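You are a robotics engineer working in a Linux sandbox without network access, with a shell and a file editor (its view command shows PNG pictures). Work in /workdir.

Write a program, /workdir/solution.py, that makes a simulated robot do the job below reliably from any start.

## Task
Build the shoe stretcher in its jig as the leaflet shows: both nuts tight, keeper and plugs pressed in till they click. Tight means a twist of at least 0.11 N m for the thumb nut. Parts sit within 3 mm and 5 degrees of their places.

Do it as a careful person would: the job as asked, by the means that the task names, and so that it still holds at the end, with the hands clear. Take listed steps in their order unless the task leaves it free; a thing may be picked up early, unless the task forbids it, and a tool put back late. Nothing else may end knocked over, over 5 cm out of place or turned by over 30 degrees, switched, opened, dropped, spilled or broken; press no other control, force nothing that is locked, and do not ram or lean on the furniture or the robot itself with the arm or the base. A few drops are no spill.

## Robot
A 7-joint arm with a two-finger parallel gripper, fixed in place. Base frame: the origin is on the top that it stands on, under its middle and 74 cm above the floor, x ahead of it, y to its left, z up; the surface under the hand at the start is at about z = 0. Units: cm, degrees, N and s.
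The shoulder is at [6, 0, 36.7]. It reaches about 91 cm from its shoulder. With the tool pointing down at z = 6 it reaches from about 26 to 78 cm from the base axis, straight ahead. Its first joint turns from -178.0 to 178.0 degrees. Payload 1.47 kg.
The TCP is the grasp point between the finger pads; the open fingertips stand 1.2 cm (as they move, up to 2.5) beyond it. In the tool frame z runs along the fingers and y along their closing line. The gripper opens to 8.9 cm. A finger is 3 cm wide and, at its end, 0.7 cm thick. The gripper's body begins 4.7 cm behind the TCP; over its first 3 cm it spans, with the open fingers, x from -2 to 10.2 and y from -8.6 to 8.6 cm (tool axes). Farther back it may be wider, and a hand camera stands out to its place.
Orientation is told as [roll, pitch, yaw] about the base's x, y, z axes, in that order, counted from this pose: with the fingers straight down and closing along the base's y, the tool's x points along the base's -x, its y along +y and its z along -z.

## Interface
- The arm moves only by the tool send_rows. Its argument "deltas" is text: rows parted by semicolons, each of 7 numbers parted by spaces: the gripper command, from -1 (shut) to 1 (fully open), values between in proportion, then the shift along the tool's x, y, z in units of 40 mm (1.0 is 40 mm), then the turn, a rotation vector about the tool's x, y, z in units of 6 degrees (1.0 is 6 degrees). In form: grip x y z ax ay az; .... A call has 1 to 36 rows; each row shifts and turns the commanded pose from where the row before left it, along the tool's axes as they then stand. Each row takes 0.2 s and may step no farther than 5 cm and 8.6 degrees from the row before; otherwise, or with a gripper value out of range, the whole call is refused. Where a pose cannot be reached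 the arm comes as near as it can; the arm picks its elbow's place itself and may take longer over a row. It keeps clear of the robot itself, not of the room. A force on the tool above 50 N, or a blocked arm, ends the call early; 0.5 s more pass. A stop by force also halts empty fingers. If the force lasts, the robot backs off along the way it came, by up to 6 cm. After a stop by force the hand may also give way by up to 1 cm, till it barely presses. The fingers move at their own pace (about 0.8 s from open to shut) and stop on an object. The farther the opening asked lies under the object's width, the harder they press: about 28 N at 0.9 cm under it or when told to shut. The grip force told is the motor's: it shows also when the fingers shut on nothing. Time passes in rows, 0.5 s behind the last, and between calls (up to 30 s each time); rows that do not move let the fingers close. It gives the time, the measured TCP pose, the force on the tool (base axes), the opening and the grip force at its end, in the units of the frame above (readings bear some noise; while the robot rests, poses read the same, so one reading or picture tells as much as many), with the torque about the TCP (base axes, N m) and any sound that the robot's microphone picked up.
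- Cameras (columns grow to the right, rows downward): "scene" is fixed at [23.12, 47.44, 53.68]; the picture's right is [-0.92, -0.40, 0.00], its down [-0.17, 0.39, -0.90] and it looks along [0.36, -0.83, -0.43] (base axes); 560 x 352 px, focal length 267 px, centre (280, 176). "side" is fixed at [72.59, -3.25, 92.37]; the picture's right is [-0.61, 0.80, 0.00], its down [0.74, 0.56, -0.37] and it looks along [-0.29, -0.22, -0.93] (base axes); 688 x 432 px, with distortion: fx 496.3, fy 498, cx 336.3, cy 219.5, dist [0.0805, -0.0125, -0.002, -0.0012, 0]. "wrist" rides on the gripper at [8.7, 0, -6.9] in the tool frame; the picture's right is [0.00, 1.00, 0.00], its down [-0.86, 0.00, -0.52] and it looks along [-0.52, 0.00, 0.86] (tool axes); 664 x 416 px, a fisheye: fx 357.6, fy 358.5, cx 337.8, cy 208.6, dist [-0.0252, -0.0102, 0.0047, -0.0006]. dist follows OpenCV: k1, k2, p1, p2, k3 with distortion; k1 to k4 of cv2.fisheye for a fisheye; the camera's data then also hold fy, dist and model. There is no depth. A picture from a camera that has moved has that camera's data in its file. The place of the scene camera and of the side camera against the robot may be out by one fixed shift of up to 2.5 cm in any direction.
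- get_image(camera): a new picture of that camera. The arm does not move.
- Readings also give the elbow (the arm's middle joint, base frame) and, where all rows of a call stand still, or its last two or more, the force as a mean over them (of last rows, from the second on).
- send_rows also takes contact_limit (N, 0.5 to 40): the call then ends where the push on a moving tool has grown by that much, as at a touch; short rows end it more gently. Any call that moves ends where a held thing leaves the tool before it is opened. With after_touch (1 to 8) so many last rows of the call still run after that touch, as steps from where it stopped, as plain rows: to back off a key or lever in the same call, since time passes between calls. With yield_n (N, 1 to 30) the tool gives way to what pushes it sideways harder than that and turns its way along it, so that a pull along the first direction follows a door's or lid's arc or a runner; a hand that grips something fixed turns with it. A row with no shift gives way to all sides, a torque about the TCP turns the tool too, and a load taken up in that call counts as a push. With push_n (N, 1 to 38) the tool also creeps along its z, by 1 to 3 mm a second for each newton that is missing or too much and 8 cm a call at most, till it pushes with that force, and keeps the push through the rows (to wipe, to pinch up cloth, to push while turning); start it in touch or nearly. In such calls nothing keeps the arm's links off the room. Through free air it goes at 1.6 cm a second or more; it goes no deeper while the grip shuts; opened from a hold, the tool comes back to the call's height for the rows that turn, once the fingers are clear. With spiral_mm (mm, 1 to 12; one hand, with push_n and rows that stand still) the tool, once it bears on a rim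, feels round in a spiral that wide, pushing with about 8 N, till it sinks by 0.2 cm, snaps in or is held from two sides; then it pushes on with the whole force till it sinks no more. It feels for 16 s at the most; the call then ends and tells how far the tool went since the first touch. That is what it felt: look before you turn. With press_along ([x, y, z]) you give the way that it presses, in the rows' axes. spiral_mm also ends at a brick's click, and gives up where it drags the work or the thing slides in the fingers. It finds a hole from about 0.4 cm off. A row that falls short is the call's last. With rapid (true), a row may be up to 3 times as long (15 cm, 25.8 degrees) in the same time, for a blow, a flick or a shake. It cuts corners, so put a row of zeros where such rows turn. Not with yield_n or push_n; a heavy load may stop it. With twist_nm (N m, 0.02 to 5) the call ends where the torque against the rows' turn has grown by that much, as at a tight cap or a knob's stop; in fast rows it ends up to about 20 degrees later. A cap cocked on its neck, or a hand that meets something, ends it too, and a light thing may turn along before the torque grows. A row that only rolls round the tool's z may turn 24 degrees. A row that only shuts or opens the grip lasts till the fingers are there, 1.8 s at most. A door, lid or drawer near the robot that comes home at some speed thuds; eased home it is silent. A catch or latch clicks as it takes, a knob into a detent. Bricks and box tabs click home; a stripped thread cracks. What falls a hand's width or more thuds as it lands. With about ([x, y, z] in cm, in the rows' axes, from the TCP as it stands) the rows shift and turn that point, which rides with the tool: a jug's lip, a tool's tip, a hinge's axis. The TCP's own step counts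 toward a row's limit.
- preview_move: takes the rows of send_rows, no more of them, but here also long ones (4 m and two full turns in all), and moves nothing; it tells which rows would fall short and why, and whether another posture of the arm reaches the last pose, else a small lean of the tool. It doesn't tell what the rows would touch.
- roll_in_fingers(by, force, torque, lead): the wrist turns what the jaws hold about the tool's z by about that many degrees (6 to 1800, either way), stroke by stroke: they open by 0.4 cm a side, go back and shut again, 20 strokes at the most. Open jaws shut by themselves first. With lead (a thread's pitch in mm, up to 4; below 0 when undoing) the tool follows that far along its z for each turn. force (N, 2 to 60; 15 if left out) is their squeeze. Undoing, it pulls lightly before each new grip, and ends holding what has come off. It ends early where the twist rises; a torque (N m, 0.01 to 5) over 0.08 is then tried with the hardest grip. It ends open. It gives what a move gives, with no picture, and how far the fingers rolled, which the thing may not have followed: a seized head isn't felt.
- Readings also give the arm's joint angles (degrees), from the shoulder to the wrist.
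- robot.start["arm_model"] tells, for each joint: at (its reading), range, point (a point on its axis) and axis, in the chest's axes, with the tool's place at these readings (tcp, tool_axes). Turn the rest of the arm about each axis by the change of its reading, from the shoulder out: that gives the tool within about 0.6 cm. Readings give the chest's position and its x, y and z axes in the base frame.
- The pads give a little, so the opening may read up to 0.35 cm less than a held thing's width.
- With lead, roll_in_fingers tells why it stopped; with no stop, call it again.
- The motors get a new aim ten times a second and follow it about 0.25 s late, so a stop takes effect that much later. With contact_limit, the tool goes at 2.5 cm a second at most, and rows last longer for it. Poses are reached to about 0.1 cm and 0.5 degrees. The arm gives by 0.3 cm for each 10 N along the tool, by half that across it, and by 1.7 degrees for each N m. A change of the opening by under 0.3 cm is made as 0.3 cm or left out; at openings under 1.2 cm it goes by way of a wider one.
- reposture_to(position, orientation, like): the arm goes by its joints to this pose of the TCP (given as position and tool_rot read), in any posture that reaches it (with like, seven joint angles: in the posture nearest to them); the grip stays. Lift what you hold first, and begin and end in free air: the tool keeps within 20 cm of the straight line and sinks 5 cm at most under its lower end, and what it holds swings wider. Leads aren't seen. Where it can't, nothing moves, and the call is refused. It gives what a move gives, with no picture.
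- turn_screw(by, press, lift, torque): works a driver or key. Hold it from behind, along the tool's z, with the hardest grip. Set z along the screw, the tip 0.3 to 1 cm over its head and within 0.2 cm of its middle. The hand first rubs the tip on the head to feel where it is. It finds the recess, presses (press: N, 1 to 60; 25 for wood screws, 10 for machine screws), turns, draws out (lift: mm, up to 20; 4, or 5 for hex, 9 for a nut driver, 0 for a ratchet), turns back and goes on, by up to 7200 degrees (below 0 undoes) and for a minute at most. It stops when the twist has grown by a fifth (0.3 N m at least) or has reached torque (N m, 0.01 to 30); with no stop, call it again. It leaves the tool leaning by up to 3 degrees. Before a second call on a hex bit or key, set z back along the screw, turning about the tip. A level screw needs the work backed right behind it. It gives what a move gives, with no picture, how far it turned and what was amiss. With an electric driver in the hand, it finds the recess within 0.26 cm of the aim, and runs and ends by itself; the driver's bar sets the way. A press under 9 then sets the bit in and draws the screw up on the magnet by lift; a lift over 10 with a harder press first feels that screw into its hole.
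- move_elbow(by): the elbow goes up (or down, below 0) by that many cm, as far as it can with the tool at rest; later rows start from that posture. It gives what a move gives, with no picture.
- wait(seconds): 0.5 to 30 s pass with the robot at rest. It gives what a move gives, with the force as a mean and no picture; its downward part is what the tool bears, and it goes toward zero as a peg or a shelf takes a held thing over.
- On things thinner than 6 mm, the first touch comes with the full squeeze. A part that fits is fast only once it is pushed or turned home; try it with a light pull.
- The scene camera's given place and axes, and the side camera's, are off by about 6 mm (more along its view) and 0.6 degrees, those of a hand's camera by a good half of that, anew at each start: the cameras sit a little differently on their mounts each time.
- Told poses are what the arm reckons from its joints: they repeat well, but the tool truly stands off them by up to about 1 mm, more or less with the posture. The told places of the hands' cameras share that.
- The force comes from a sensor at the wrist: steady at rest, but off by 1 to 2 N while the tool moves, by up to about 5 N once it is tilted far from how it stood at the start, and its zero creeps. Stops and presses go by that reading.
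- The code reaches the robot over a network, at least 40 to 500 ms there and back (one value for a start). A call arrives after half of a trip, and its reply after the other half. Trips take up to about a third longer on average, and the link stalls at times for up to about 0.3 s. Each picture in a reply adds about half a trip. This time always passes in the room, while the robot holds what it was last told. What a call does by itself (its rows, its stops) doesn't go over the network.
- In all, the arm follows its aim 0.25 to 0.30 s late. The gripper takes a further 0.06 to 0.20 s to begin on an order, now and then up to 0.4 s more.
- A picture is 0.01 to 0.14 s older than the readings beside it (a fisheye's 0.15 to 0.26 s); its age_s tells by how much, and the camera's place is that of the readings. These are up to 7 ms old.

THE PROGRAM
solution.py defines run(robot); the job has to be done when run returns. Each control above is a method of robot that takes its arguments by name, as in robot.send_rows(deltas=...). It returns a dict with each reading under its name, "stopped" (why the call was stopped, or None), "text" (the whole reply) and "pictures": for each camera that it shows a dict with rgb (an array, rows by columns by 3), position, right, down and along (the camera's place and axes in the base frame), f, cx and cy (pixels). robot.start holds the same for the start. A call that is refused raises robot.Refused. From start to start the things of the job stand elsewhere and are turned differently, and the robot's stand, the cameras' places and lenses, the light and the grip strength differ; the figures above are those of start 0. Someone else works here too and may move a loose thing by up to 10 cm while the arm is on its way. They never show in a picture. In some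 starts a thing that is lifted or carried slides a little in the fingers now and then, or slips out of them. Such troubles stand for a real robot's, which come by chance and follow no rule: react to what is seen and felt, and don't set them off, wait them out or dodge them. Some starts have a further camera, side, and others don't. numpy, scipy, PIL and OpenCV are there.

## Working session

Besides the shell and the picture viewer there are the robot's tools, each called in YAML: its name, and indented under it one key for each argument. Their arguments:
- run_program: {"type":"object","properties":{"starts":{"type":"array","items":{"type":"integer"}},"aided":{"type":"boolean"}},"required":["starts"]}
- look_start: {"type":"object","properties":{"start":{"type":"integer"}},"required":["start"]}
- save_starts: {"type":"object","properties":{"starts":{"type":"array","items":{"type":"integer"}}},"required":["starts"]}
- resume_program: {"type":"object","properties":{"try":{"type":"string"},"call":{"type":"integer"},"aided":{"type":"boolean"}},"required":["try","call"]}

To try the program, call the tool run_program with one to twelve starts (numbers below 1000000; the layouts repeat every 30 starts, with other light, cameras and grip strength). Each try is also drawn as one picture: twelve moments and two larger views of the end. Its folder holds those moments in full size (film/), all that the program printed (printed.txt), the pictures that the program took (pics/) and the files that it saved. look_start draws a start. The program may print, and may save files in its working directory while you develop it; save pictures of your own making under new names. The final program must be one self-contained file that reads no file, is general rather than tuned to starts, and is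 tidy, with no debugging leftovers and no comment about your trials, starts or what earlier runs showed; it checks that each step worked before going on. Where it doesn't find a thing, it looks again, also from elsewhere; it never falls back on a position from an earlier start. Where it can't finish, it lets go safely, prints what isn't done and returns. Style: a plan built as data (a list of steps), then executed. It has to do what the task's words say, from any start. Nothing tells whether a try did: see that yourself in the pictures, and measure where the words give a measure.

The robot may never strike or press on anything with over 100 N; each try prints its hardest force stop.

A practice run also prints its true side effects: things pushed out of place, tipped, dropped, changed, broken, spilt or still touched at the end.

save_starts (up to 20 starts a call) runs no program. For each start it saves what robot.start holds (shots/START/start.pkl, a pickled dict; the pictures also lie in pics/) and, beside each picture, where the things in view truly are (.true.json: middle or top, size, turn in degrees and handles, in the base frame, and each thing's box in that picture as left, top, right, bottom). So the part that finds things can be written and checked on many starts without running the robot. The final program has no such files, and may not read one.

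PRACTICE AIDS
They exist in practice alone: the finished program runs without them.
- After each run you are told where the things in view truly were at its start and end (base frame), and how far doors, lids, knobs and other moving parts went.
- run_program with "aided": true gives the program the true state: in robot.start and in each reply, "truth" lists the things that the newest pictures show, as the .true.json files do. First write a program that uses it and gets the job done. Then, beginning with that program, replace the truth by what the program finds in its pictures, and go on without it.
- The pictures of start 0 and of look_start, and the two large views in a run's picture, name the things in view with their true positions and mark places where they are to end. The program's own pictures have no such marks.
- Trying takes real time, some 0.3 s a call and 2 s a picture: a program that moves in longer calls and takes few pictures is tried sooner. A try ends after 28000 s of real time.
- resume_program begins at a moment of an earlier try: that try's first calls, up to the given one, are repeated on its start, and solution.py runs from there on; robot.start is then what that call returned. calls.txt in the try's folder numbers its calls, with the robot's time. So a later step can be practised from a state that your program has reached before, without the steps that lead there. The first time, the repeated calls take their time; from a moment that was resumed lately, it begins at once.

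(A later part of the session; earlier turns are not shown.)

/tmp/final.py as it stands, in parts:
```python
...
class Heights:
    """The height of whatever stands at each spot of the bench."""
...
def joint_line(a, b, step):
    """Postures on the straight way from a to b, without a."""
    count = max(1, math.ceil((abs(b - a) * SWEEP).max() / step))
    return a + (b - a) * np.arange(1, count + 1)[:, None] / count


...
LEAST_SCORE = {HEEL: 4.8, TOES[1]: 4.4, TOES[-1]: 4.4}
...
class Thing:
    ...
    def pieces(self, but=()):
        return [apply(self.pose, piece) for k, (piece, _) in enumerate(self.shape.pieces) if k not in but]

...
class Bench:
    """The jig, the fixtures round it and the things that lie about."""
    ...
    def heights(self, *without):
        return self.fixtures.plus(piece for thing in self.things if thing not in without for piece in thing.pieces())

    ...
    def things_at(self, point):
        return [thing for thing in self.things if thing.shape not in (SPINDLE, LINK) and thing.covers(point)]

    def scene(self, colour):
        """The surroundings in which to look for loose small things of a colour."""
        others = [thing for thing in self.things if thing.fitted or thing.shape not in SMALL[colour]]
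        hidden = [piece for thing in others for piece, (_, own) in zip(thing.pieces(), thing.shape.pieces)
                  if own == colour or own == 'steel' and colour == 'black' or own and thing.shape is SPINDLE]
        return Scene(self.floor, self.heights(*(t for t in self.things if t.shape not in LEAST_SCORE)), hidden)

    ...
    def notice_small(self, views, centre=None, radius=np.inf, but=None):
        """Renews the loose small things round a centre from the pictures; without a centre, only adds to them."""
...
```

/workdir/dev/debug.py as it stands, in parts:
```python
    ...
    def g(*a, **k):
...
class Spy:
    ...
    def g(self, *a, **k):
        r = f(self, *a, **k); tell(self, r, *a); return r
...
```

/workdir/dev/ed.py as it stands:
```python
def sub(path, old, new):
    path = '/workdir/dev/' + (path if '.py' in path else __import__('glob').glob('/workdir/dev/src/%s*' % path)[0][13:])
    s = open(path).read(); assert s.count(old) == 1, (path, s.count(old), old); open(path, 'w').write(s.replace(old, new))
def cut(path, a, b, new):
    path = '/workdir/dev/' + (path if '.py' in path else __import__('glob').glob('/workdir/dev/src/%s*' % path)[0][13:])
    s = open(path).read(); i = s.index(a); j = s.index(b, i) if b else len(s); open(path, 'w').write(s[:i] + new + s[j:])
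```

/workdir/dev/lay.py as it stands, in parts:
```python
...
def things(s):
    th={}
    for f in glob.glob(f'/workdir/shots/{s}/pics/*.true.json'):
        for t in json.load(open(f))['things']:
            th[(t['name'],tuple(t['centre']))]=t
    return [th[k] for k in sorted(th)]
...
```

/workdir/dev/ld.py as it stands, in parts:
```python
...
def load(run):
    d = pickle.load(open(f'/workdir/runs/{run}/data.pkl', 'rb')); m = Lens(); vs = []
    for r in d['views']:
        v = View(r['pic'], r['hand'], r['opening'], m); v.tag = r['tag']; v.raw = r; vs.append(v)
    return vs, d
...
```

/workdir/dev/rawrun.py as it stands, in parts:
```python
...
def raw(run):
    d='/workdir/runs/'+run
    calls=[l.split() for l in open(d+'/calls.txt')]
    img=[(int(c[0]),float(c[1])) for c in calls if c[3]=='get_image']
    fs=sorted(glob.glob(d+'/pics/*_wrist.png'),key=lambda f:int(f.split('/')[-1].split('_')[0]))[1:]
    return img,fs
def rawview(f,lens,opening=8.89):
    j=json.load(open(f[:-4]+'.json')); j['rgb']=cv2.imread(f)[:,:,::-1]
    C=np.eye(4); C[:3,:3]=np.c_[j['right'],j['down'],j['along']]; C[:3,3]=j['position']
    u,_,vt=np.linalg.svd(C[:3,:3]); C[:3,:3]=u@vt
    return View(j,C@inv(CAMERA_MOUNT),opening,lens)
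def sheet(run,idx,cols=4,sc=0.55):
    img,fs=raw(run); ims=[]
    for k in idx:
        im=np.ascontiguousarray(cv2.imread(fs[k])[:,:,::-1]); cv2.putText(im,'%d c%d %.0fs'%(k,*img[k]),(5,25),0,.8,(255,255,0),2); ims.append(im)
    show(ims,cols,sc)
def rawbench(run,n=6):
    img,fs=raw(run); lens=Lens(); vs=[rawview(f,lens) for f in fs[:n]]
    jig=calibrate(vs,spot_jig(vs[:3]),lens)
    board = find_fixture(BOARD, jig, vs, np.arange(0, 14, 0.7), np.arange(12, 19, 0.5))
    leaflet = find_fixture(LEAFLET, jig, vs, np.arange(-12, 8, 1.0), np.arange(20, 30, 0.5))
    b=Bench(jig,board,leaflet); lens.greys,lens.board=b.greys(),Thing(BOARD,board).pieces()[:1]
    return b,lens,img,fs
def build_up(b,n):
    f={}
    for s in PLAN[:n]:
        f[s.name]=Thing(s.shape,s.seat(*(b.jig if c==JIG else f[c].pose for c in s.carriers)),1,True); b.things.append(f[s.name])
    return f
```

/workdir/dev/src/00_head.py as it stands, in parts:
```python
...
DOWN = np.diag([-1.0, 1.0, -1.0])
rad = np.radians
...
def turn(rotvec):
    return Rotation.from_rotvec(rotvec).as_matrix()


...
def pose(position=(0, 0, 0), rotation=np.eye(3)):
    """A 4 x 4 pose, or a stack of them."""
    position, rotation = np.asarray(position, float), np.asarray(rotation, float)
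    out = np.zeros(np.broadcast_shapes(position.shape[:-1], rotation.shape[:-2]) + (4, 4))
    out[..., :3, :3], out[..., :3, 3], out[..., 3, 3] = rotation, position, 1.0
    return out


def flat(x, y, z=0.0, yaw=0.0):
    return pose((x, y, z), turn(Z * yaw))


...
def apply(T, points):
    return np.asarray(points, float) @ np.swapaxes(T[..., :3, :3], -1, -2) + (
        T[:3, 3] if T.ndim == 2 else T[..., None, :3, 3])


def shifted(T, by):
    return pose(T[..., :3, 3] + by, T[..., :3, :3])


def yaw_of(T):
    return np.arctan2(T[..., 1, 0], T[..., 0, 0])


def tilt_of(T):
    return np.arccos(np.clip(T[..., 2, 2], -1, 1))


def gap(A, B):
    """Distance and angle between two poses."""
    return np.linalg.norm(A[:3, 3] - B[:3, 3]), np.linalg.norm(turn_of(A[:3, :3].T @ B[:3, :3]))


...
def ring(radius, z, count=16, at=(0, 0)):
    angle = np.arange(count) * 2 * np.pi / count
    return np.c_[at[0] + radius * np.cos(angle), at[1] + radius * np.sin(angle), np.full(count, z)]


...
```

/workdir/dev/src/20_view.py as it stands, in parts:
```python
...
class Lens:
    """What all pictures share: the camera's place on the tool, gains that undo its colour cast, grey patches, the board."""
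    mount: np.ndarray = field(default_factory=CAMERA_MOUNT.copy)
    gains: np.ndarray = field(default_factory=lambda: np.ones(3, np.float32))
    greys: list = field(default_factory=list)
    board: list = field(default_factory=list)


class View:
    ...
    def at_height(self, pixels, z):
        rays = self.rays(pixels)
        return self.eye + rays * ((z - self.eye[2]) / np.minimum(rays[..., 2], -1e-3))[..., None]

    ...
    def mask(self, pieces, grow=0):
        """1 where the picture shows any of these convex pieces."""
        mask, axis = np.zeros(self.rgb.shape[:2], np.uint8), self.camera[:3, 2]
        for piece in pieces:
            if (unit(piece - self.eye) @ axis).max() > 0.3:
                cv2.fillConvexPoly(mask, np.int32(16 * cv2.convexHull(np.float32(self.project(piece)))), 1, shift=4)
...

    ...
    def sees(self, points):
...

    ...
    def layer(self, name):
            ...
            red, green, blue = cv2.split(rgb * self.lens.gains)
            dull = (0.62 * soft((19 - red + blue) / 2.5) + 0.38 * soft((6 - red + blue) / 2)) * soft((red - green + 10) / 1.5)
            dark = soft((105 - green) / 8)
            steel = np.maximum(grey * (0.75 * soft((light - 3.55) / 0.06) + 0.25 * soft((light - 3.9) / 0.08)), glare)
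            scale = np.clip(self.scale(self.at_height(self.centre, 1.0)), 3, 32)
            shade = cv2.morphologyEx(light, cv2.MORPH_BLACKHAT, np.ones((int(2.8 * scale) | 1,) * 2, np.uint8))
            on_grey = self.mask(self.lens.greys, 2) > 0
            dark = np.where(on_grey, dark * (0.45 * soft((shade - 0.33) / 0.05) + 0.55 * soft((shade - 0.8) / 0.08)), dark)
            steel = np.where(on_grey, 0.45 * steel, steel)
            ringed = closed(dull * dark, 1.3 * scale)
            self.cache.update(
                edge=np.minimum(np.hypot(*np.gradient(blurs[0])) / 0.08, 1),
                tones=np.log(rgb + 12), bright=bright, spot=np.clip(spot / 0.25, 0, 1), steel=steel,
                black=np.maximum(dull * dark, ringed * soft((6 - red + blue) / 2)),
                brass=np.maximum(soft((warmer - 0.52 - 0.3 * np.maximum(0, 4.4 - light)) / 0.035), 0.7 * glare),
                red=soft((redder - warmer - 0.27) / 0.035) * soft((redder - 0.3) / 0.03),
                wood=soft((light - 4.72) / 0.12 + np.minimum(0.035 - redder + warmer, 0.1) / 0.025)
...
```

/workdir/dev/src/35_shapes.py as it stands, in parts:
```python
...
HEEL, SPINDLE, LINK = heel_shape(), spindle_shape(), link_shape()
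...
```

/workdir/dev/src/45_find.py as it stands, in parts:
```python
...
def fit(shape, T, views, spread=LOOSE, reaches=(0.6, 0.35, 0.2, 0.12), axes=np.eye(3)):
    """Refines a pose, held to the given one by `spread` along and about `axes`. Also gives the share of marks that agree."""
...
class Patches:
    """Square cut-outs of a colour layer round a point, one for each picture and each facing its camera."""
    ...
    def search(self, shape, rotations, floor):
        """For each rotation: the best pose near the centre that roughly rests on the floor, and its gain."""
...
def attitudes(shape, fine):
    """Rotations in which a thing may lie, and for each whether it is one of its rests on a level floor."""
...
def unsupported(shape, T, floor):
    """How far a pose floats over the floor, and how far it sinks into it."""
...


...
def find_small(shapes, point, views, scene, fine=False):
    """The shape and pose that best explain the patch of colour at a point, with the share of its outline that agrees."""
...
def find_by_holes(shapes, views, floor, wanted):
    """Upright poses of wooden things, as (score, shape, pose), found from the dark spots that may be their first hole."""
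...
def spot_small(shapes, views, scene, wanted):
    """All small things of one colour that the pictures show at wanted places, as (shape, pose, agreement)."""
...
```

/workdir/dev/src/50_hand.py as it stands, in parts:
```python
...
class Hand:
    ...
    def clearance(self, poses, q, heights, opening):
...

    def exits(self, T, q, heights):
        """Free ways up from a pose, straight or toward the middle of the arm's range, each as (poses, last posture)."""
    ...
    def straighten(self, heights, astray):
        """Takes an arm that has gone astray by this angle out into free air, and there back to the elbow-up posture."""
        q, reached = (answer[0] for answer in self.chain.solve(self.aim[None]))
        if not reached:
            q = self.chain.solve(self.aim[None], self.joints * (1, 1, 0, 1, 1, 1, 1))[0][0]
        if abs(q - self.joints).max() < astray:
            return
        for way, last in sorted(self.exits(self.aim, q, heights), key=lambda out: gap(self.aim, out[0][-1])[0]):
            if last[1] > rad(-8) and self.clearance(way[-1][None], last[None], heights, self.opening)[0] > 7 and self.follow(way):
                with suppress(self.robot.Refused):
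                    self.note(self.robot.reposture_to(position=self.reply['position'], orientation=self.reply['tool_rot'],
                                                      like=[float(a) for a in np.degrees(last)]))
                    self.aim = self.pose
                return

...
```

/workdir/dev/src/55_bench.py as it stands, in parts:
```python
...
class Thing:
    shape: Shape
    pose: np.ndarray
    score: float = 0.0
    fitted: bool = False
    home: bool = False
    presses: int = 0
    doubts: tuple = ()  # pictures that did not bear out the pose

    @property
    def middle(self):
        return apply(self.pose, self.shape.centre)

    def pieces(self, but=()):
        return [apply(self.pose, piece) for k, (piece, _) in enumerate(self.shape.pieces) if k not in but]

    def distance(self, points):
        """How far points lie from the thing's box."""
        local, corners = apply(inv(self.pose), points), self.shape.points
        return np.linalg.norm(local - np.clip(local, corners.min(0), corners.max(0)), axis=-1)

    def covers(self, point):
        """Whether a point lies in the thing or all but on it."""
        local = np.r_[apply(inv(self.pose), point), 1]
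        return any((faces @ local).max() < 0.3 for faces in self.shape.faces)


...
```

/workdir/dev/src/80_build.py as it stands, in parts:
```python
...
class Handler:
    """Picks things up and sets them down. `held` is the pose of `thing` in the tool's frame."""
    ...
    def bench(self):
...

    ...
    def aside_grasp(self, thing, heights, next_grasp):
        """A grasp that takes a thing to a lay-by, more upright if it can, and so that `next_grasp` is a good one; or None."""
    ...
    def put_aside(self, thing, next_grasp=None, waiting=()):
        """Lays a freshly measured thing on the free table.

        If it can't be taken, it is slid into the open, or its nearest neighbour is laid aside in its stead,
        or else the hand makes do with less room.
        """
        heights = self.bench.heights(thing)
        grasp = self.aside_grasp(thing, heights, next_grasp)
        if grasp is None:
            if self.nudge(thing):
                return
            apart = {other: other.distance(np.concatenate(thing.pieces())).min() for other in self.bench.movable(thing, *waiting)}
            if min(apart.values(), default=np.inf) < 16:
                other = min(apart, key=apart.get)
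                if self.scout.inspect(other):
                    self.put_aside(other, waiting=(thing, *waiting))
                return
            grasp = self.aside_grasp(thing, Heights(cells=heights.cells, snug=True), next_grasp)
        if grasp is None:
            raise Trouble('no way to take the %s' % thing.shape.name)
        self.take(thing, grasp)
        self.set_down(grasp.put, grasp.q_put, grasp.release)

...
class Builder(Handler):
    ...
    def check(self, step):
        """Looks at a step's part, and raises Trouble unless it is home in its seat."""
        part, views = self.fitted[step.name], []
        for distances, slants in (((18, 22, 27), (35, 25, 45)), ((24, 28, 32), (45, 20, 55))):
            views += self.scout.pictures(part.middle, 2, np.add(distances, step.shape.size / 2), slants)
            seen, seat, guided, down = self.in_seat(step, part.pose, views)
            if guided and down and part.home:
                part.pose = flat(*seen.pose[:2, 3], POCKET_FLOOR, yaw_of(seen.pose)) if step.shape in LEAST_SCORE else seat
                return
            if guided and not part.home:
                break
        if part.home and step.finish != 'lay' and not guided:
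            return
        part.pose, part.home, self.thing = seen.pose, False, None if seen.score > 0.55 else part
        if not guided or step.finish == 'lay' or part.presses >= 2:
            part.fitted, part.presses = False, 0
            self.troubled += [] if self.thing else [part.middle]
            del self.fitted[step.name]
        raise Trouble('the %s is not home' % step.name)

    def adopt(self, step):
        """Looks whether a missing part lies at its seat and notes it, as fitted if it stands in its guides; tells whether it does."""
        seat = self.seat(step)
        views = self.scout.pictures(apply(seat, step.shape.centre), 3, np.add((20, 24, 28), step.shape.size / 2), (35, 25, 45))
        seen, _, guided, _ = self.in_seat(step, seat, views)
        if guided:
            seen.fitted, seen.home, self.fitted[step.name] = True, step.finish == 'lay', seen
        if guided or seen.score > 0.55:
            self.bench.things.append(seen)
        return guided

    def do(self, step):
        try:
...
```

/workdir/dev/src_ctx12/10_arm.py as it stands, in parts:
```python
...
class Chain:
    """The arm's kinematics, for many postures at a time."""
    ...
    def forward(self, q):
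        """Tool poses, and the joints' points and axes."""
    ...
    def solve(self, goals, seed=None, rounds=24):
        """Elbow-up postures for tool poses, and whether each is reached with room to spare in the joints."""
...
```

```bash
cd /workdir; grep -n "right nut\|nut t" runs/036_start103/log.txt | head -5 | cut -c1-200; n=$(grep -n "> do.*right nut" runs/036_start103/log.txt | head -1 | cut -d: -f1); sed -n "$n,+32p" runs/036_start103/log.txt | cut -c1-260; grep -h "reposture_to" runs/03[2-46]_*/log.txt | wc -l; ls runs | grep -c "^03[2346]_"
```

```text
282:> do  right nut [call 271, t 776]
310:  > insert  right nut [call 305, t 867]
319:  > screw  right nut <thumb nut [12.36 -2.19  4.86] y150.4 t0.1 s0.94> [call 312, t 878]
331:  > check  right nut [call 326, t 1057]
> do  right nut [call 271, t 776]
  > inspect  <thumb nut [19.17 32.41  0.15] y24.8 t90.0 s0.74> [call 271, t 776]
    view 61 q [38. 55.  2. 76. 33. 43. 91.]
    view 62 q [ 59.  35.  -7. 113.  47.   9. 129.]
  < inspect True <thumb nut [19.01 32.65  0.  ] y-5.0 t0.0 s0.77> TRUE thumb nut d[ 0.01 -0.02  0.  ] dyaw 75.0 tilt 0
  < choose_grasp None
  < choose_grasp None
  > put_aside  <thumb nut [19.01 32.65  0.  ] y-5.0 t0.0 s0.77>  [call 276, t 790]
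    < choose_grasp <grasp c9.41 w1.7 open 3.1/3.1 lean 65/65 q[  34.   89.    0.   39.   75.   68. -123.]>
    < choose_grasp <grasp c0.05 w1.7 open 3.1/3.1 lean 0/0 q[ 10.  42.   0. 113.   0.  25. -35.]>
    > take  <thumb nut [19.01 32.65  0.  ] y-5.0 t0.0 s0.77>  [call 276, t 790]
      view 63 q [  13.   92.   51.   50.   17.   51. -110.]
      fit thumb nut (v63) moved [ 0.02 -0.05 -0.01] [ 0.  0. -0.] agreed 0.77 -> [19.02 32.61 -0.01] y-5.0 t0.0 T thumb nut d[ 0.03 -0.07 -0.01] dyaw 75.0 tilt 0
      #282 send_rows {'contact_limit': 6} p[53.86, 55.45, 2.67] q[  16   96   51   42   16   53 -110] F[1.1, 1.4, -1.6] M[0.12, 0.17, 0.21] w3.13  
    > set_down    3.10 [call 284, t 817]
      #286 reposture_to  p[53.8, 55.54, 12.66] q[  32   70    2   57   72   67 -122] F[0.5, 1.5, -2.1] M[0.16, 0.15, 0.15] w1.61  
      #288 send_rows {'contact_limit': 4} p[58.91, 7.67, 2.68] q[  -6   81   -9   51   52  102 -148] F[0.0, 0.7, 1.3] M[0.16, 0.19, 0.21] w1.61  
      touch False [-0.03 -0.15  0.27]
  > inspect  <thumb nut [ 23.94 -15.25   0.01] y-0.0 t0.1 s0.77> [call 290, t 833]
    view 64 q [ 38.  70. -47.  68.  39.  86. -23.]
    #296 reposture_to  p[60.61, 9.95, 10.78] q[11 54  0 70 -1 80 -3] F[0.8, -1.3, -0.8] M[0.18, 0.15, -0.08] w8.88  
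    view 65 q [  2.  41.  -4. 105.  38.  48.  46.]
  < inspect True <thumb nut [ 23.97 -15.2    0.  ] y138.2 t0.0 s0.94> TRUE thumb nut d[ 0.11  0.03 -0.  ] dyaw -146.7 tilt 0
  < choose_grasp <grasp c0.05 w1.7 open 3.1/3.1 lean 0/0 q[ 10.  42.   0. 113.   0.  25.   7.]>
  > take  <thumb nut [ 23.97 -15.2    0.  ] y138.2 t0.0 s0.94>  [call 298, t 854]
    view 66 q [ 14.  38.  -3. 114.   4.  29.   4.]
    fit thumb nut (v66) moved [-0.03  0.   -0.01] [ 0.  0. -0.] agreed 0.93 -> [ 23.94 -15.19  -0.01] y138.2 t0.0 T thumb nut d[ 0.08  0.03 -0.01] dyaw -146.7 tilt 0
    #303 send_rows {'contact_limit': 6} p[57.96, 9.43, 2.67] q[ 13  42  -2 112   4  25   3] F[0.3, -0.5, -1.0] M[0.08, 0.04, 0.01] w3.15  
  > insert  right nut [call 305, t 867]
    view 67 q [ 28.  23.   1. 130.  -1.  27.  14.]
    fit thumb nut (v67) moved [-0.05  0.04 -0.05] [ 0.1 -0.6 -0. ] agreed 0.97 -> [12.36 -2.07  7.26] y150.5 t0.6 T thumb nut d[0.08 0.05 0.06] dyaw -152.4 tilt 0
    in hand  TRUE thumb nut d[0.08 0.05 0.06] dyaw -152.4 tilt 0
    fit toe half (v67) moved [0. 0. 0.] [0. 0. 0.] agreed 0.00 -> [ 6.81 -2.74  1.2 ] y0.7 t0.0 T toe half d[ 0.04 -0.02 -0.05] dyaw 0.7 tilt 0
572
33
```

```bash
cd /workdir; cat > solution.py <<'E'
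def run(robot):
    s = robot.start
    print(s['position'], s['tool_rot'], s['joint angles'], s['elbow'], s['stopped'])
    for t in robot.get_image(camera='scene').get('truth') or []:
        if 'leaflet' in t['name']: print(t['name'], t['centre'], t['yaw'])
    raise RuntimeError('probe only')
E
```

```text
(no output)
```

resume_program:
  try: "035_start103"
  call: 324
  aided: true

```text
start 103: the program crashed; ended at 892 s after 1 calls; force stops 0; side effects: none; picture: runs/037_start103/film.png
truly, at the start (base frame, cm): toe half middle [12.2, 33.2, 2.2], turned 81.0 degrees; toe half middle [1.3, 34.8, 2.2], turned 112.0 degrees; heel block middle [56.8, 5.6, 2.3], turned 116.0 degrees; spreader spindle middle [32.1, 35.7, 3.0], turned 0.0 degrees; toe link middle [48.8, 39.3, 1.9], turned 0.0 degrees; brass keeper middle [54.3, 27.5, 0.9], turned 45.0 degrees; thumb nut middle [53.0, 57.2, 0.5], turned -80.0 degrees; bunion plug middle [17.9, 32.4, 1.0], turned 175.0 degrees; bunion plug middle [45.2, 40.3, 1.8], turned -96.0 degrees; thumb nut middle [56.4, 52.5, 0.5], turned -46.0 degrees; bunion plug middle [42.3, 22.9, 2.2], turned -119.0 degrees; bunion plug middle [38.1, 28.3, 2.2], turned 126.0 degrees; leaflet middle [28.5, 59.1, 13.3], turned 1.0 degrees; parts board middle [40.1, 39.0, 1.3], turned 0.0 degrees
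truly, at the end (base frame, cm): toe half middle [40.8, 21.8, 3.4], turned 0.0 degrees; toe half middle [40.7, 27.1, 3.4], turned 0.0 degrees; heel block middle [21.2, 24.5, 3.5], turned 0.0 degrees; spreader spindle middle [24.3, 24.5, 4.6], turned 0.0 degrees; toe link middle [46.3, 24.5, 4.2], turned 1.0 degrees; brass keeper middle [22.1, 24.5, 5.8], turned -180.0 degrees; thumb nut middle [53.0, 57.2, 0.5], turned -80.0 degrees; bunion plug middle [17.9, 32.4, 1.0], turned 175.0 degrees; bunion plug middle [45.2, 40.3, 1.8], turned -96.0 degrees; thumb nut middle [46.3, 26.6, 4.9], turned -65.0 degrees; bunion plug middle [52.4, 11.9, 1.0], turned -138.0 degrees; bunion plug middle [46.4, 9.9, 1.0], turned 105.0 degrees; parts board middle [40.1, 39.0, 1.3], turned 0.0 degrees; leaflet middle [28.5, 59.1, 13.3], turned 1.0 degrees; brass spacer middle [71.0, 36.5, 0.7], turned 0.0 degrees; knurled nut middle [76.5, 43.0, 0.7], turned 0.0 degrees
[53.75, 55.22, 10.64] [-0.1, 69.8, -70.4] [-0.6, 94.3, 68.3, 68.5, -1.7, 38.9, -99.8] [35.11, 4.61, 32.6] None
leaflet [28.5, 59.1, 13.3] 1.0
Traceback (most recent call last):
  File "solution.py", line 6, in run
    raise RuntimeError('probe only')
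RuntimeError: probe only
```

```bash
cd /workdir/dev; cat src/00_head.py src/10_arm.py > ../solution.py; cat >> ../solution.py <<'E'
def run(robot):
    s = robot.start
    T = pose(s['position'], Rotation.from_euler('xyz', s['tool_rot'], degrees=True).as_matrix() @ DOWN)
    ch = Chain(s); q = ch.solve(T[None])[0][0]; print(np.degrees(q).round())
    q0 = rad(s['joint angles'])
    print(ch.forward(q0 + (q - q0) * np.linspace(0, 1, 7)[:, None])[0][:, :3, 3].round(1))
    r = robot.reposture_to(position=s['position'], orientation=s['tool_rot'], like=[float(a) for a in np.degrees(q)])
    print(r['joint angles'], r['stopped'])
    for t in robot.get_image(camera='scene').get('truth') or []:
        if 'leaflet' in t['name']: print(t['name'], t['centre'], t['yaw'])
    raise RuntimeError('probe only')
E
```

```text
(no output)
```

resume_program:
  try: "035_start103"
  call: 324
  aided: true

```text
start 103: the program crashed; ended at 895 s after 2 calls; force stops 0; side effects: none; picture: runs/038_start103/film.png
truly, at the start (base frame, cm): toe half middle [12.2, 33.2, 2.2], turned 81.0 degrees; toe half middle [1.3, 34.8, 2.2], turned 112.0 degrees; heel block middle [56.8, 5.6, 2.3], turned 116.0 degrees; spreader spindle middle [32.1, 35.7, 3.0], turned 0.0 degrees; toe link middle [48.8, 39.3, 1.9], turned 0.0 degrees; brass keeper middle [54.3, 27.5, 0.9], turned 45.0 degrees; thumb nut middle [53.0, 57.2, 0.5], turned -80.0 degrees; bunion plug middle [17.9, 32.4, 1.0], turned 175.0 degrees; bunion plug middle [45.2, 40.3, 1.8], turned -96.0 degrees; thumb nut middle [56.4, 52.5, 0.5], turned -46.0 degrees; bunion plug middle [42.3, 22.9, 2.2], turned -119.0 degrees; bunion plug middle [38.1, 28.3, 2.2], turned 126.0 degrees; leaflet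 middle [28.5, 59.1, 13.3], turned 1.0 degrees; parts board middle [40.1, 39.0, 1.3], turned 0.0 degrees
truly, at the end (base frame, cm): toe half middle [40.8, 21.8, 3.4], turned 0.0 degrees; toe half middle [40.7, 27.1, 3.4], turned 0.0 degrees; heel block middle [21.2, 24.5, 3.5], turned 0.0 degrees; spreader spindle middle [24.3, 24.5, 4.6], turned 0.0 degrees; toe link middle [46.3, 24.5, 4.2], turned 1.0 degrees; brass keeper middle [22.1, 24.5, 5.8], turned -180.0 degrees; thumb nut middle [53.0, 57.2, 0.5], turned -80.0 degrees; bunion plug middle [17.9, 32.4, 1.0], turned 175.0 degrees; bunion plug middle [45.2, 40.3, 1.8], turned -96.0 degrees; thumb nut middle [46.3, 26.6, 4.9], turned -65.0 degrees; parts board middle [40.1, 39.0, 1.3], turned 0.0 degrees; brass spacer middle [71.0, 36.5, 0.7], turned 0.0 degrees; knurled nut middle [76.5, 43.0, 0.7], turned 0.0 degrees; leaflet middle [22.1, 58.7, 13.3], turned -3.0 degrees; knurled nut middle [78.0, 35.5, 0.7], turned 0.0 degrees; sanding sleeve middle [72.8, 27.5, 2.5], turned 0.0 degrees
[  34.   70.    0.   63.   84.   66. -130.]
[[53.7 55.2 10.6]
 [49.  55.4  6. ]
 [46.5 54.7  3.1]
 [46.1 53.9  1.9]
 [47.5 53.6  2.6]
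 [50.3 54.1  5.5]
 [53.8 55.2 10.6]]
[32.2, 70.3, 2.7, 63.1, 81.6, 65.1, -129.4] None
leaflet [22.1, 58.7, 13.3] -3.0
Traceback (most recent call last):
  File "solution.py", line 196, in run
    raise RuntimeError('probe only')
RuntimeError: probe only
```

```bash
cd /workdir; grep -h "reposture_to" runs/03[1-46]_*/log.txt | awk '{ $1=""; print }' | grep -v "w[0-9.]*  *$" | cut -c1-250 | head -20; cd dev; cp -r src src_ctx13; python - <<'E'
from ed import *
sub('50', '''        for way, last in sorted(self.exits(self.aim, q, heights), key=lambda out: gap(self.aim, out[0][-1])[0]):
''', '''        swing = joint_line(self.joints, q, rad(5))
        swung = self.chain.forward(swing)[0]

        def cost(way, last):
            """The length of a way out, and much more if the hand lacks room there to swing as the joints turn."""
            shift = (way[-1] - self.aim)[:3, 3]
            room = min(self.clearance(shifted(swung, shift + side), swing + last - q, heights, self.opening).min() for side in ring(3, 0, 6))
            return np.linalg.norm(shift) + 10 * max(4 - room, 0)

        for way, last in sorted(self.exits(self.aim, q, heights), key=lambda out: cost(*out)):
''')
sub('20', '''    """What all pictures share: the camera's place on the tool, gains that undo its colour cast, grey patches, the board."""
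''', '''    """What all pictures share: the camera's place on the tool, gains that undo its colour cast, and known pieces.

    These are the grey patches of the bench, the wooden parts that hide some of them, and the board.
    """
''')
sub('20', '''    board: list = field(default_factory=list)
''', '''    fitted: list = field(default_factory=list)
    board: list = field(default_factory=list)
''')
sub('20', "np.where(on_grey, 0.45 * steel, steel)", "np.where(on_grey > self.mask(self.lens.fitted), 0.45 * steel, steel)")
sub('80', '''if step.shape in LEAST_SCORE else seat
''', '''if step.shape in LEAST_SCORE else seat
                self.hand.lens.fitted += part.pieces() if step.shape in LEAST_SCORE else []
''')
E
cat > t_x.py <<'E'
from rawrun import *
b,lens,img,fs=rawbench('035_start105'); f=build_up(b,5)
for t in list(f.values())[:3]: lens.fitted+=t.pieces()
for ks in ([44,45],[46],[47],[48],[45,46],[49],[50],[51],[52],[53],[54]):
    vs=[rawview(fs[k],lens) for k in ks]
    sc=b.scene('steel')
    print(ks,[(apply(T,s.centre),round(a,2),b.things_at(apply(T,s.centre))!=[]) for s,T,a in spot_small([LINK],vs,sc,b.holds)])
P=np.array([38.9,24.6,4.2]); close=[]
for k in range(45,110):
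    v=rawview(fs[k],lens)
    if np.linalg.norm(v.eye-P)<25 and v.sees(P): close.append(k)
print(close)
for k in close:
    if k+1 in close:
        vs=[rawview(fs[j],lens) for j in (k,k+1)]; s,T,a=find_small([LINK],P,vs,sc,True); print(k,None if T is None else (apply(T,s.centre),np.degrees(tilt_of(T)),b.things_at(apply(T,s.centre))!=[]),a)
E
OMP_NUM_THREADS=1 timeout 500 python t_x.py
```

```text
 reposture_to p[46.14, -24.49, 12.93] q[-31 16 0 138 -9 15 22] F[0.2, 0.3, -0.4] M[-0.05, 0.02, 0.0] w8.88
 reposture_to p[37.37, -27.21, 11.27] q[-41 14 0 140 0 25 139] F[-0.1, 0.6, -0.3] M[-0.1, -0.02, 0.0] w5.04
 reposture_to p[69.49, -31.76, 12.12] q[-28 63 0 53 6 61 -76] F[0.4, 0.1, -0.3] M[-0.03, 0.04, 0.01] w8.88
 reposture_to p[37.59, -21.14, 16.46] q[ -24 2 -11 143 8 37 -132] F[0.2, 0.6, -0.4] M[-0.08, 0.02, 0.02] w8.88
 reposture_to p[51.45, -27.76, 17.65] q[-31 22 -1 114 6 42 97] F[0.5, 0.6, -0.4] M[-0.09, 0.06, 0.0] w8.88
 reposture_to p[34.15, -40.56, 13.75] q[-40 45 -2 87 -26 83 147] F[0.1, 1.5, -0.4] M[-0.16, 0.02, 0.16] w6.19
 reposture_to p[57.58, -7.43, 11.06] q[ -7 28 0 117 0 32 22] F[0.3, 0.3, 0.0] M[-0.06, 0.04, 0.0] w8.88
 reposture_to p[24.7, -27.44, 12.7] q[ 16 0 -72 157 0 22 132] F[0.0, 0.4, -0.1] M[-0.08, -0.01, 0.01] w1.68
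 reposture_to p[33.74, -26.7, 14.58] q[-41 4 -2 147 1 28 135] F[0.0, 0.3, -0.6] M[-0.06, 0.0, 0.0] w3.07
 reposture_to p[33.77, -26.76, 18.02] q[-31 -1 -12 145 0 35 33] F[0.0, -0.3, 0.1] M[0.02, 0.01, 0.01] w2.52
 reposture_to p[42.13, -32.94, 13.45] q[-42 18 0 133 -38 19 77] F[0.0, -0.2, -0.4] M[0.0, 0.0, 0.01] w1.73
 reposture_to p[33.79, -22.41, 17.98] q[-37 -6 -1 151 0 34 32] F[-0.2, 0.1, -0.1] M[-0.03, -0.02, 0.02] w2.52
 reposture_to p[-0.04, 34.41, 15.67] q[ 91 -4 8 156 13 24 -62] F[-0.2, 0.0, 0.1] M[0.0, -0.04, 0.0] w8.88
 reposture_to p[51.85, 18.37, 12.25] q[ 12 22 2 144 -24 -16 9] F[-0.2, -0.2, -0.1] M[0.03, -0.02, 0.0] w3.27
 reposture_to p[55.1, 3.71, 32.57] q[ -23 1 15 119 35 59 -101] F[-0.4, -0.3, 0.1] M[0.04, -0.05, -0.02] w8.88
 reposture_to p[4.86, 36.79, 12.96] q[ 86 5 3 149 13 25 -102] F[-0.3, -0.1, 0.1] M[0.02, -0.06, -0.01] w8.88
 reposture_to p[52.15, 5.83, 12.49] q[ 7 17 0 134 -6 22 27] F[-0.4, -0.3, -0.2] M[0.07, -0.05, 0.01] w8.88
 reposture_to p[57.67, 45.85, 15.9] q[ 39 41 2 96 -20 18 -151] F[-0.9, -0.5, -0.4] M[0.11, -0.13, -0.01] w8.88
 reposture_to p[37.5, 26.51, 19.07] q[ 75 0 -35 144 0 31 -5] F[-0.8, -0.7, -0.1] M[0.13, -0.13, -0.01] w3.24
 reposture_to p[38.48, 28.05, 14.92] q[ 41 12 0 133 -2 37 -16] F[-0.5, -0.4, -0.6] M[0.1, -0.09, -0.01] w8.88
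[44, 45] [(array([38.674, 24.782,  4.196]), np.float64(0.85), False), (array([10.553, 39.134,  0.162]), np.float64(0.94), False)]
[46] [(array([38.914, 24.708,  3.939]), np.float64(0.95), False)]
[47] []
[48] [(array([38.895, 24.141,  4.108]), np.float64(0.66), False)]
[45, 46] [(array([38.805, 24.733,  4.143]), np.float64(0.8), False)]
[49] []
[50] []
[51] []
[52] [(array([39.03 , 24.786,  3.543]), np.float64(0.76), False), (array([49.953, 18.043,  0.346]), np.float64(0.8), False)]
[53] [(array([16.561, 39.975,  1.303]), np.float64(0.52), False)]
[54] [(array([38.734, 24.312,  4.128]), np.float64(0.84), False), (array([52.011, 48.951,  0.141]), np.float64(0.87), False)]
[80, 81, 82, 83, 84]
80 (array([38.851, 24.616,  3.96 ]), np.float64(0.21090559693846656), False) 0.844803388630471
81 (array([38.908, 24.55 ,  4.277]), np.float64(0.4778384560814916), False) 0.6753708535448943
82 (array([38.533, 24.448,  3.967]), np.float64(0.8981324138602452), False) 0.7674983172073772
83 (array([38.929, 24.541,  4.151]), np.float64(3.1481607779528904), False) 0.8074666876388826
```

```bash
cd /workdir/dev; cat > t_x.py <<'E'
from rawrun import *
b,lens,img,fs=rawbench('035_start105'); f=build_up(b,5)
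for t in list(f.values())[:3]: lens.fitted+=t.pieces()
P=np.array([38.9,24.6,4.2]); sc=b.scene('steel')
vs=[rawview(fs[k],lens) for k in (46,47)]
print([(apply(T,s.centre),round(a,2)) for s,T,a in spot_small([LINK],vs,sc,b.holds)])
for k in (47,50,51):
    v=rawview(fs[k],lens); print(k,v.sees(P),np.linalg.norm(v.eye-P))
    c=Patches([v],'steel',P,LINK.size,0.14,sc)
    if not c.cuts: continue
    rot,rests=attitudes(LINK,False); poses,g=c.search(LINK,rot,sc.floor); j=g.argmax(); print(g.round(2),apply(poses[j],LINK.centre))
    T,a=fit(LINK,poses[j],[v],np.r_[1,1,.2,.01,.01,.3],(.3,.2)); print(apply(T,LINK.centre),a,unsupported(LINK,T,sc.floor))
E
OMP_NUM_THREADS=1 timeout 500 python t_x.py
```

```text
[(array([38.854, 24.543,  4.072]), np.float64(0.83))]
47 True 27.047195170578796
[ 6.44  2.22 -0.39 -1.97 -2.05 -1.02  1.14  4.31] [39.06 24.76  4.6 ]
[39.058 24.739  4.642] 0.8850609214558657 [0.54 0.  ]
50 False 63.86857573913738
51 False 52.92460869723919
[0. 0. 0. 0. 0. 0. 0. 0.] [37.46 24.76  4.  ]
[37.46 24.76  4.  ] 0.0 [0.  1.3]
```

```bash
cd /workdir/dev; python - <<'E'
from ed import *
sub('80', '''            self.bench.things.append(seen)
        return guided
''', '''            self.bench.things.append(seen)
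        self.bench.notice_small(views)
        return guided
''')
E
cat > t_x.py <<'E'
from rawrun import *
img,fs=raw('035_start106'); n=len(img); print(n)
sheet('035_start106',np.linspace(10,n-1,30).astype(int),6,.4)
E
OMP_NUM_THREADS=1 python t_x.py; grep -n roll ../runs/035_start106/calls.txt | awk '{print $1,$2}' | tr '\n' ';'; ./sm 036 | tail -14 | cut -c1-250
```

```text
393
1457:1457 3255.0;1459:1459 3304.2;1461:1461 3360.9;1463:1463 3373.2;1524:1524 3549.1;1526:1526 3598.4;1528:1528 3647.7;1530:1530 3668.3;1532:1532 3680.9;Ltoe#22: ASIDE(plug t0) T- ASIDE(half t0) NUDGE ASIDE(half t0) T-0.01 ASIDE(half t0) T0.11 l0/0 T0.03 | chk [-0.1, -0.03, -0.06] a0.85
Rtoe#103: l10/10 T0.00 | chk [-0.04, -0.02, -0.03] a0.88
heel block#127: l20/20 T-0.10 | chk [0.0, -0.02, -0.16] a1.00
spindle#149: l0/1 HAND[0.12, -0.2, -0.47] t1 T0.60 SP[-0.19, -0.07, -0.19] | chk [0.02, -0.01, -0.07] a0.64
keeper#173: gone(keeper) l0/0 T-0.01 23N* | chk [-0.02, -0.14, -0.24] a0.91
toe link#214: l0/0 T0.27 | chk [-0.1, -0.0, -0.09] a0.66
Lnut#237: l0/0 T0.37 r720 r720 r686! r2! | chk [0.01, 0.01, -0.13] a0.78
Rnut#272: l0/0 T1.00>1.00 T0.36 r720 r720 r720 r1! r1! | chk [0.01, -0.03, -0.19] a0.81
LinstepP#319: l35/35 HAND[0.06, -0.01, -0.3] t0 T0.56 13N noclick -0.01 PRESS T0.63 42N noclick 0.69 !!the left instep plug is not home | chk [-0.06, -0.22, 0.31] a0.97
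LinstepP#369: PRESS T0.58 33N* | chk [-0.02, -0.01, -0.22] a0.97
RinstepP#392: l20/20 T0.69>0.57 @[0.0, 0.08] 11N noclick -0.23 PRESS T0.25 8N* | chk [0.03, 0.01, -0.17] a0.97
LfrontP#437: l0/0 T0.73>0.61 @[0.01, 0.07] 10N* | chk [-0.04, -0.06, -0.18] a0.89
RfrontP#470: l0/0 T0.77>0.55 @[0.02, 0.05] 14N* | chk [0.02, -0.08, -0.18] a0.89
end calls 509 views 96 clock 1478 cpu 75
```

View /workdir/dev/o.png

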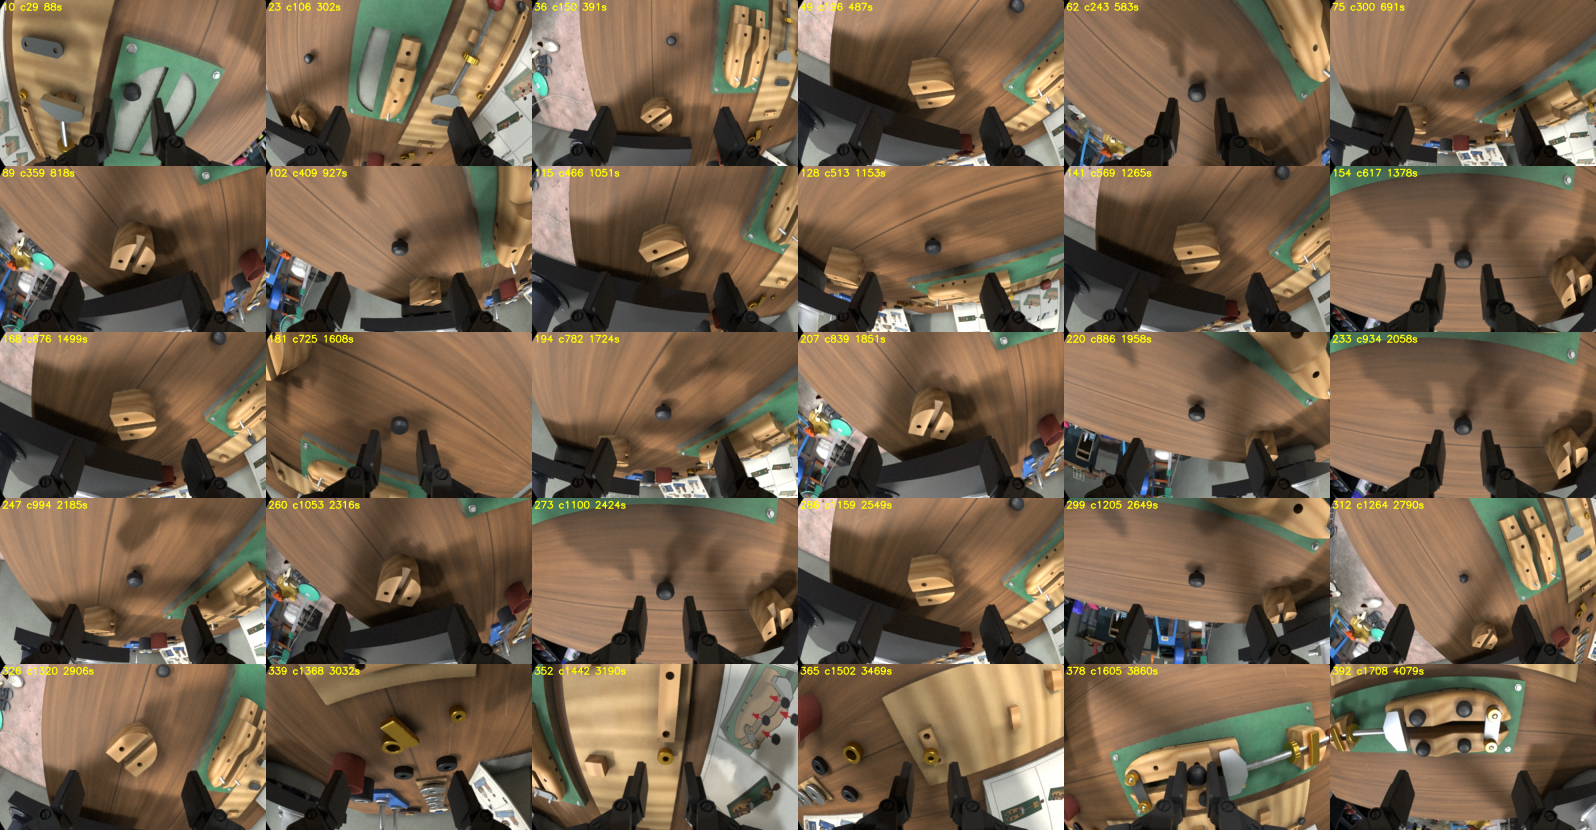

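```bash
cd /workdir/dev; ls ../shots | head -30 | tr '\n' ' '; cat > t_x.py <<'E'
from rawrun import *
b,lens,img,fs=rawbench('035_start106',7); f=build_up(b,2)
print(b.jig[:3,3],np.degrees(yaw_of(b.jig)))
ks=list(range(30,48))
sheet('035_start106',ks,6,.4)
P=[]
for k in (49,89,115,141,168,207,260,286,326):
    v=rawview(fs[k],lens); r=find_by_holes([HEEL],[v],b.floor,lambda p:np.hypot(*(p[:,:2]-v.at_height(v.centre,2)[:2]).T)<8)
    if r: print(k,r[0][0].round(1),r[0][2][:3,3],np.degrees(yaw_of(r[0][2])).round(1)); P.append(r[0][2])
pickle.dump((b.jig,b.board,b.leaflet,P),open('h106.pkl','wb'))
E
OMP_NUM_THREADS=1 timeout 500 python t_x.py
```

```text
0 1 10 11 12 13 14 15 16 17 18 19 2 20 21 22 23 24 25 26 27 28 29 3 4 5 6 7 8 9 [24.764 45.905  0.   ] -89.99147801728607
49 6.5 [ 7.416 24.762  0.076] -138.1
89 6.2 [ 7.512 24.729 -0.003] -138.5
115 6.4 [ 7.444 24.732  0.036] -138.1
141 6.4 [ 7.412 24.768  0.091] -138.2
168 6.5 [ 7.383 24.788  0.113] -138.1
207 6.3 [ 7.508 24.752  0.007] -139.1
260 6.1 [ 7.494 24.74   0.001] -138.6
286 6.5 [ 7.414 24.77   0.091] -137.8
326 6.2 [ 7.173 34.844 -0.111] -119.9
```

View /workdir/dev/o.png

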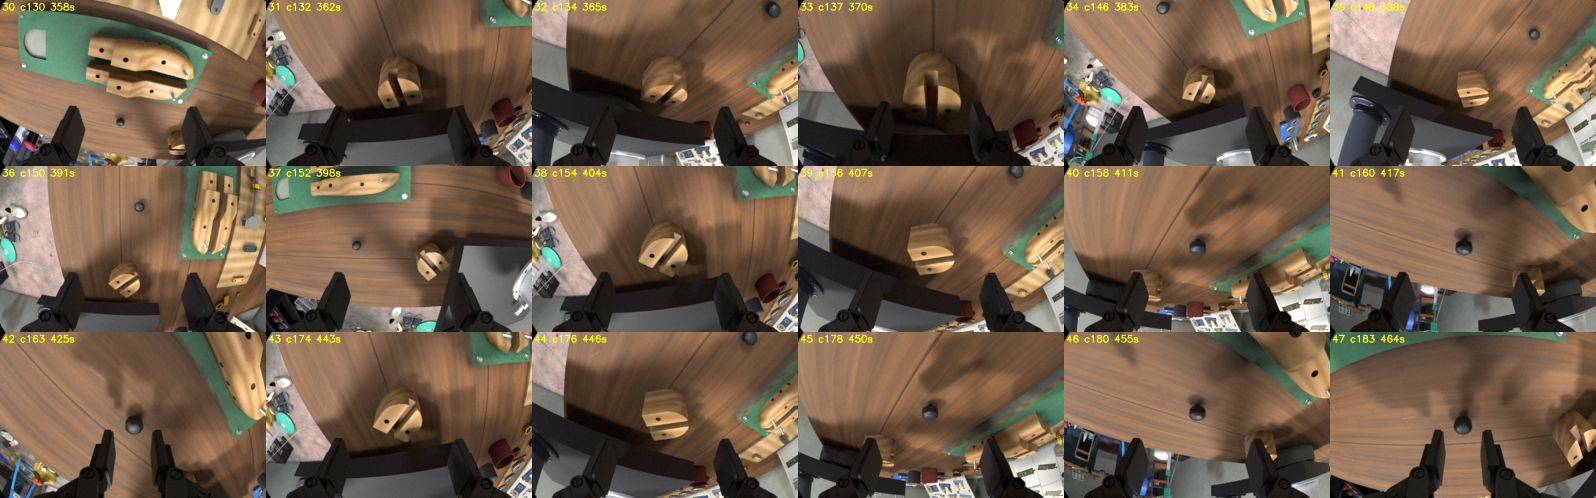

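```bash
cd /workdir/dev; cat > t_x.py <<'E'
from rawrun import *
J,B,L,P=pickle.load(open('h106.pkl','rb')); b=Bench(J,B,L); build_up(b,2)
st=pickle.load(open('/workdir/shots/16/start.pkl','rb')); ch=Chain(st)
class H: pass
h=Handler.__new__(Handler); h.hand=H(); h.hand.chain=ch; h.scout=H(); h.scout.bench=b
for y in (24.75,24.0,23.0):
  for yaw in (-138,-120,-105,-90,-45,45):
    t=Thing(HEEL,flat(7.45,y,0,rad(yaw))); b.things.append(t); hs=b.heights(t); out=[]
    for hh in (hs,Heights(cells=hs.cells,snug=True)):
        t0=time.time(); g=h.aside_grasp(t,hh,None); out.append(None if g is None else (round(g.cost,1),round(180-np.degrees(tilt_of(g.pick))),round(time.time()-t0,1)))
    print(y,yaw,out); b.things.remove(t)
E
OMP_NUM_THREADS=1 timeout 550 python t_x.py
```

```text
24.75 -138 [None, (np.float64(7.4), 35, 0.3)]
24.75 -120 [(np.float64(4.8), 30, 0.2), (np.float64(4.1), 20, 0.1)]
24.75 -105 [(np.float64(3.7), 20, 0.2), (np.float64(3.4), 15, 0.1)]
24.75 -90 [(np.float64(1.8), 20, 0.1), (np.float64(1.8), 20, 0.1)]
24.75 -45 [None, (np.float64(5.8), 25, 0.3)]
24.75 45 [None, (np.float64(3.1), 25, 0.2)]
24.0 -138 [None, None]
24.0 -120 [(np.float64(6.4), 30, 0.2), (np.float64(5.5), 20, 0.2)]
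24.0 -105 [(np.float64(4.3), 20, 0.2), (np.float64(4.1), 25, 0.2)]
24.0 -90 [(np.float64(3.2), 20, 0.2), (np.float64(3.2), 20, 0.2)]
24.0 -45 [None, None]
24.0 45 [None, None]
23.0 -138 [None, None]
23.0 -120 [None, None]
23.0 -105 [(np.float64(5.5), 20, 0.2), (np.float64(5.5), 20, 0.2)]
23.0 -90 [(np.float64(4.3), 20, 0.2), (np.float64(4.0), 30, 0.1)]
23.0 -45 [None, None]
23.0 45 [None, None]
```

```bash
cd /workdir/dev; grep -c "swung" src/50_hand.py; grep -c "lens.fitted" src/20_view.py src/80_build.py; grep -n "notice_small(views)" src/80_build.py; python - <<'E'
from ed import *
sub('55', '''    presses: int = 0
''', '''    presses: int = 0
    cleared: int = 0  # neighbours that were laid aside to get at it
''')
sub('80', '''            if min(apart.values(), default=np.inf) < 16:
                other = min(apart, key=apart.get)
''', '''            if min(apart.values(), default=np.inf) < 16 and thing.cleared < 3:
                other, thing.cleared = min(apart, key=apart.get), thing.cleared + 1
''')
E
awk 'length>140{print FILENAME": "FNR": "length}' src/*.py; diff -r src_ctx13 src; ./mk
```

```text
2
src/20_view.py:1
src/80_build.py:1
464:        self.bench.notice_small(views)
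src/50_hand.py: 220: 141
diff -r src_ctx13/20_view.py src/20_view.py
14c14,17
<     """What all pictures share: the camera's place on the tool, gains that undo its colour cast, grey patches, the board."""
---
>     """What all pictures share: the camera's place on the tool, gains that undo its colour cast, and known pieces.
> 
>     These are the grey patches of the bench, the wooden parts that hide some of them, and the board.
>     """
17a21
>     fitted: list = field(default_factory=list)
121c125
<             steel = np.where(on_grey, 0.45 * steel, steel)
---
>             steel = np.where(on_grey > self.mask(self.lens.fitted), 0.45 * steel, steel)
diff -r src_ctx13/50_hand.py src/50_hand.py
214c214,223
<         for way, last in sorted(self.exits(self.aim, q, heights), key=lambda out: gap(self.aim, out[0][-1])[0]):
---
>         swing = joint_line(self.joints, q, rad(5))
>         swung = self.chain.forward(swing)[0]
> 
>         def cost(way, last):
>             """The length of a way out, and much more if the hand lacks room there to swing as the joints turn."""
>             shift = (way[-1] - self.aim)[:3, 3]
>             room = min(self.clearance(shifted(swung, shift + side), swing + last - q, heights, self.opening).min() for side in ring(3, 0, 6))
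>             return np.linalg.norm(shift) + 10 * max(4 - room, 0)
> 
>         for way, last in sorted(self.exits(self.aim, q, heights), key=lambda out: cost(*out)):
diff -r src_ctx13/55_bench.py src/55_bench.py
14a15
>     cleared: int = 0  # neighbours that were laid aside to get at it
diff -r src_ctx13/80_build.py src/80_build.py
189,190c189,190
<             if min(apart.values(), default=np.inf) < 16:
<                 other = min(apart, key=apart.get)
---
>             if min(apart.values(), default=np.inf) < 16 and thing.cleared < 3:
>                 other, thing.cleared = min(apart, key=apart.get), thing.cleared + 1
441a442
>                 self.hand.lens.fitted += part.pieces() if step.shape in LEAST_SCORE else []
462a464
>         self.bench.notice_small(views)
```

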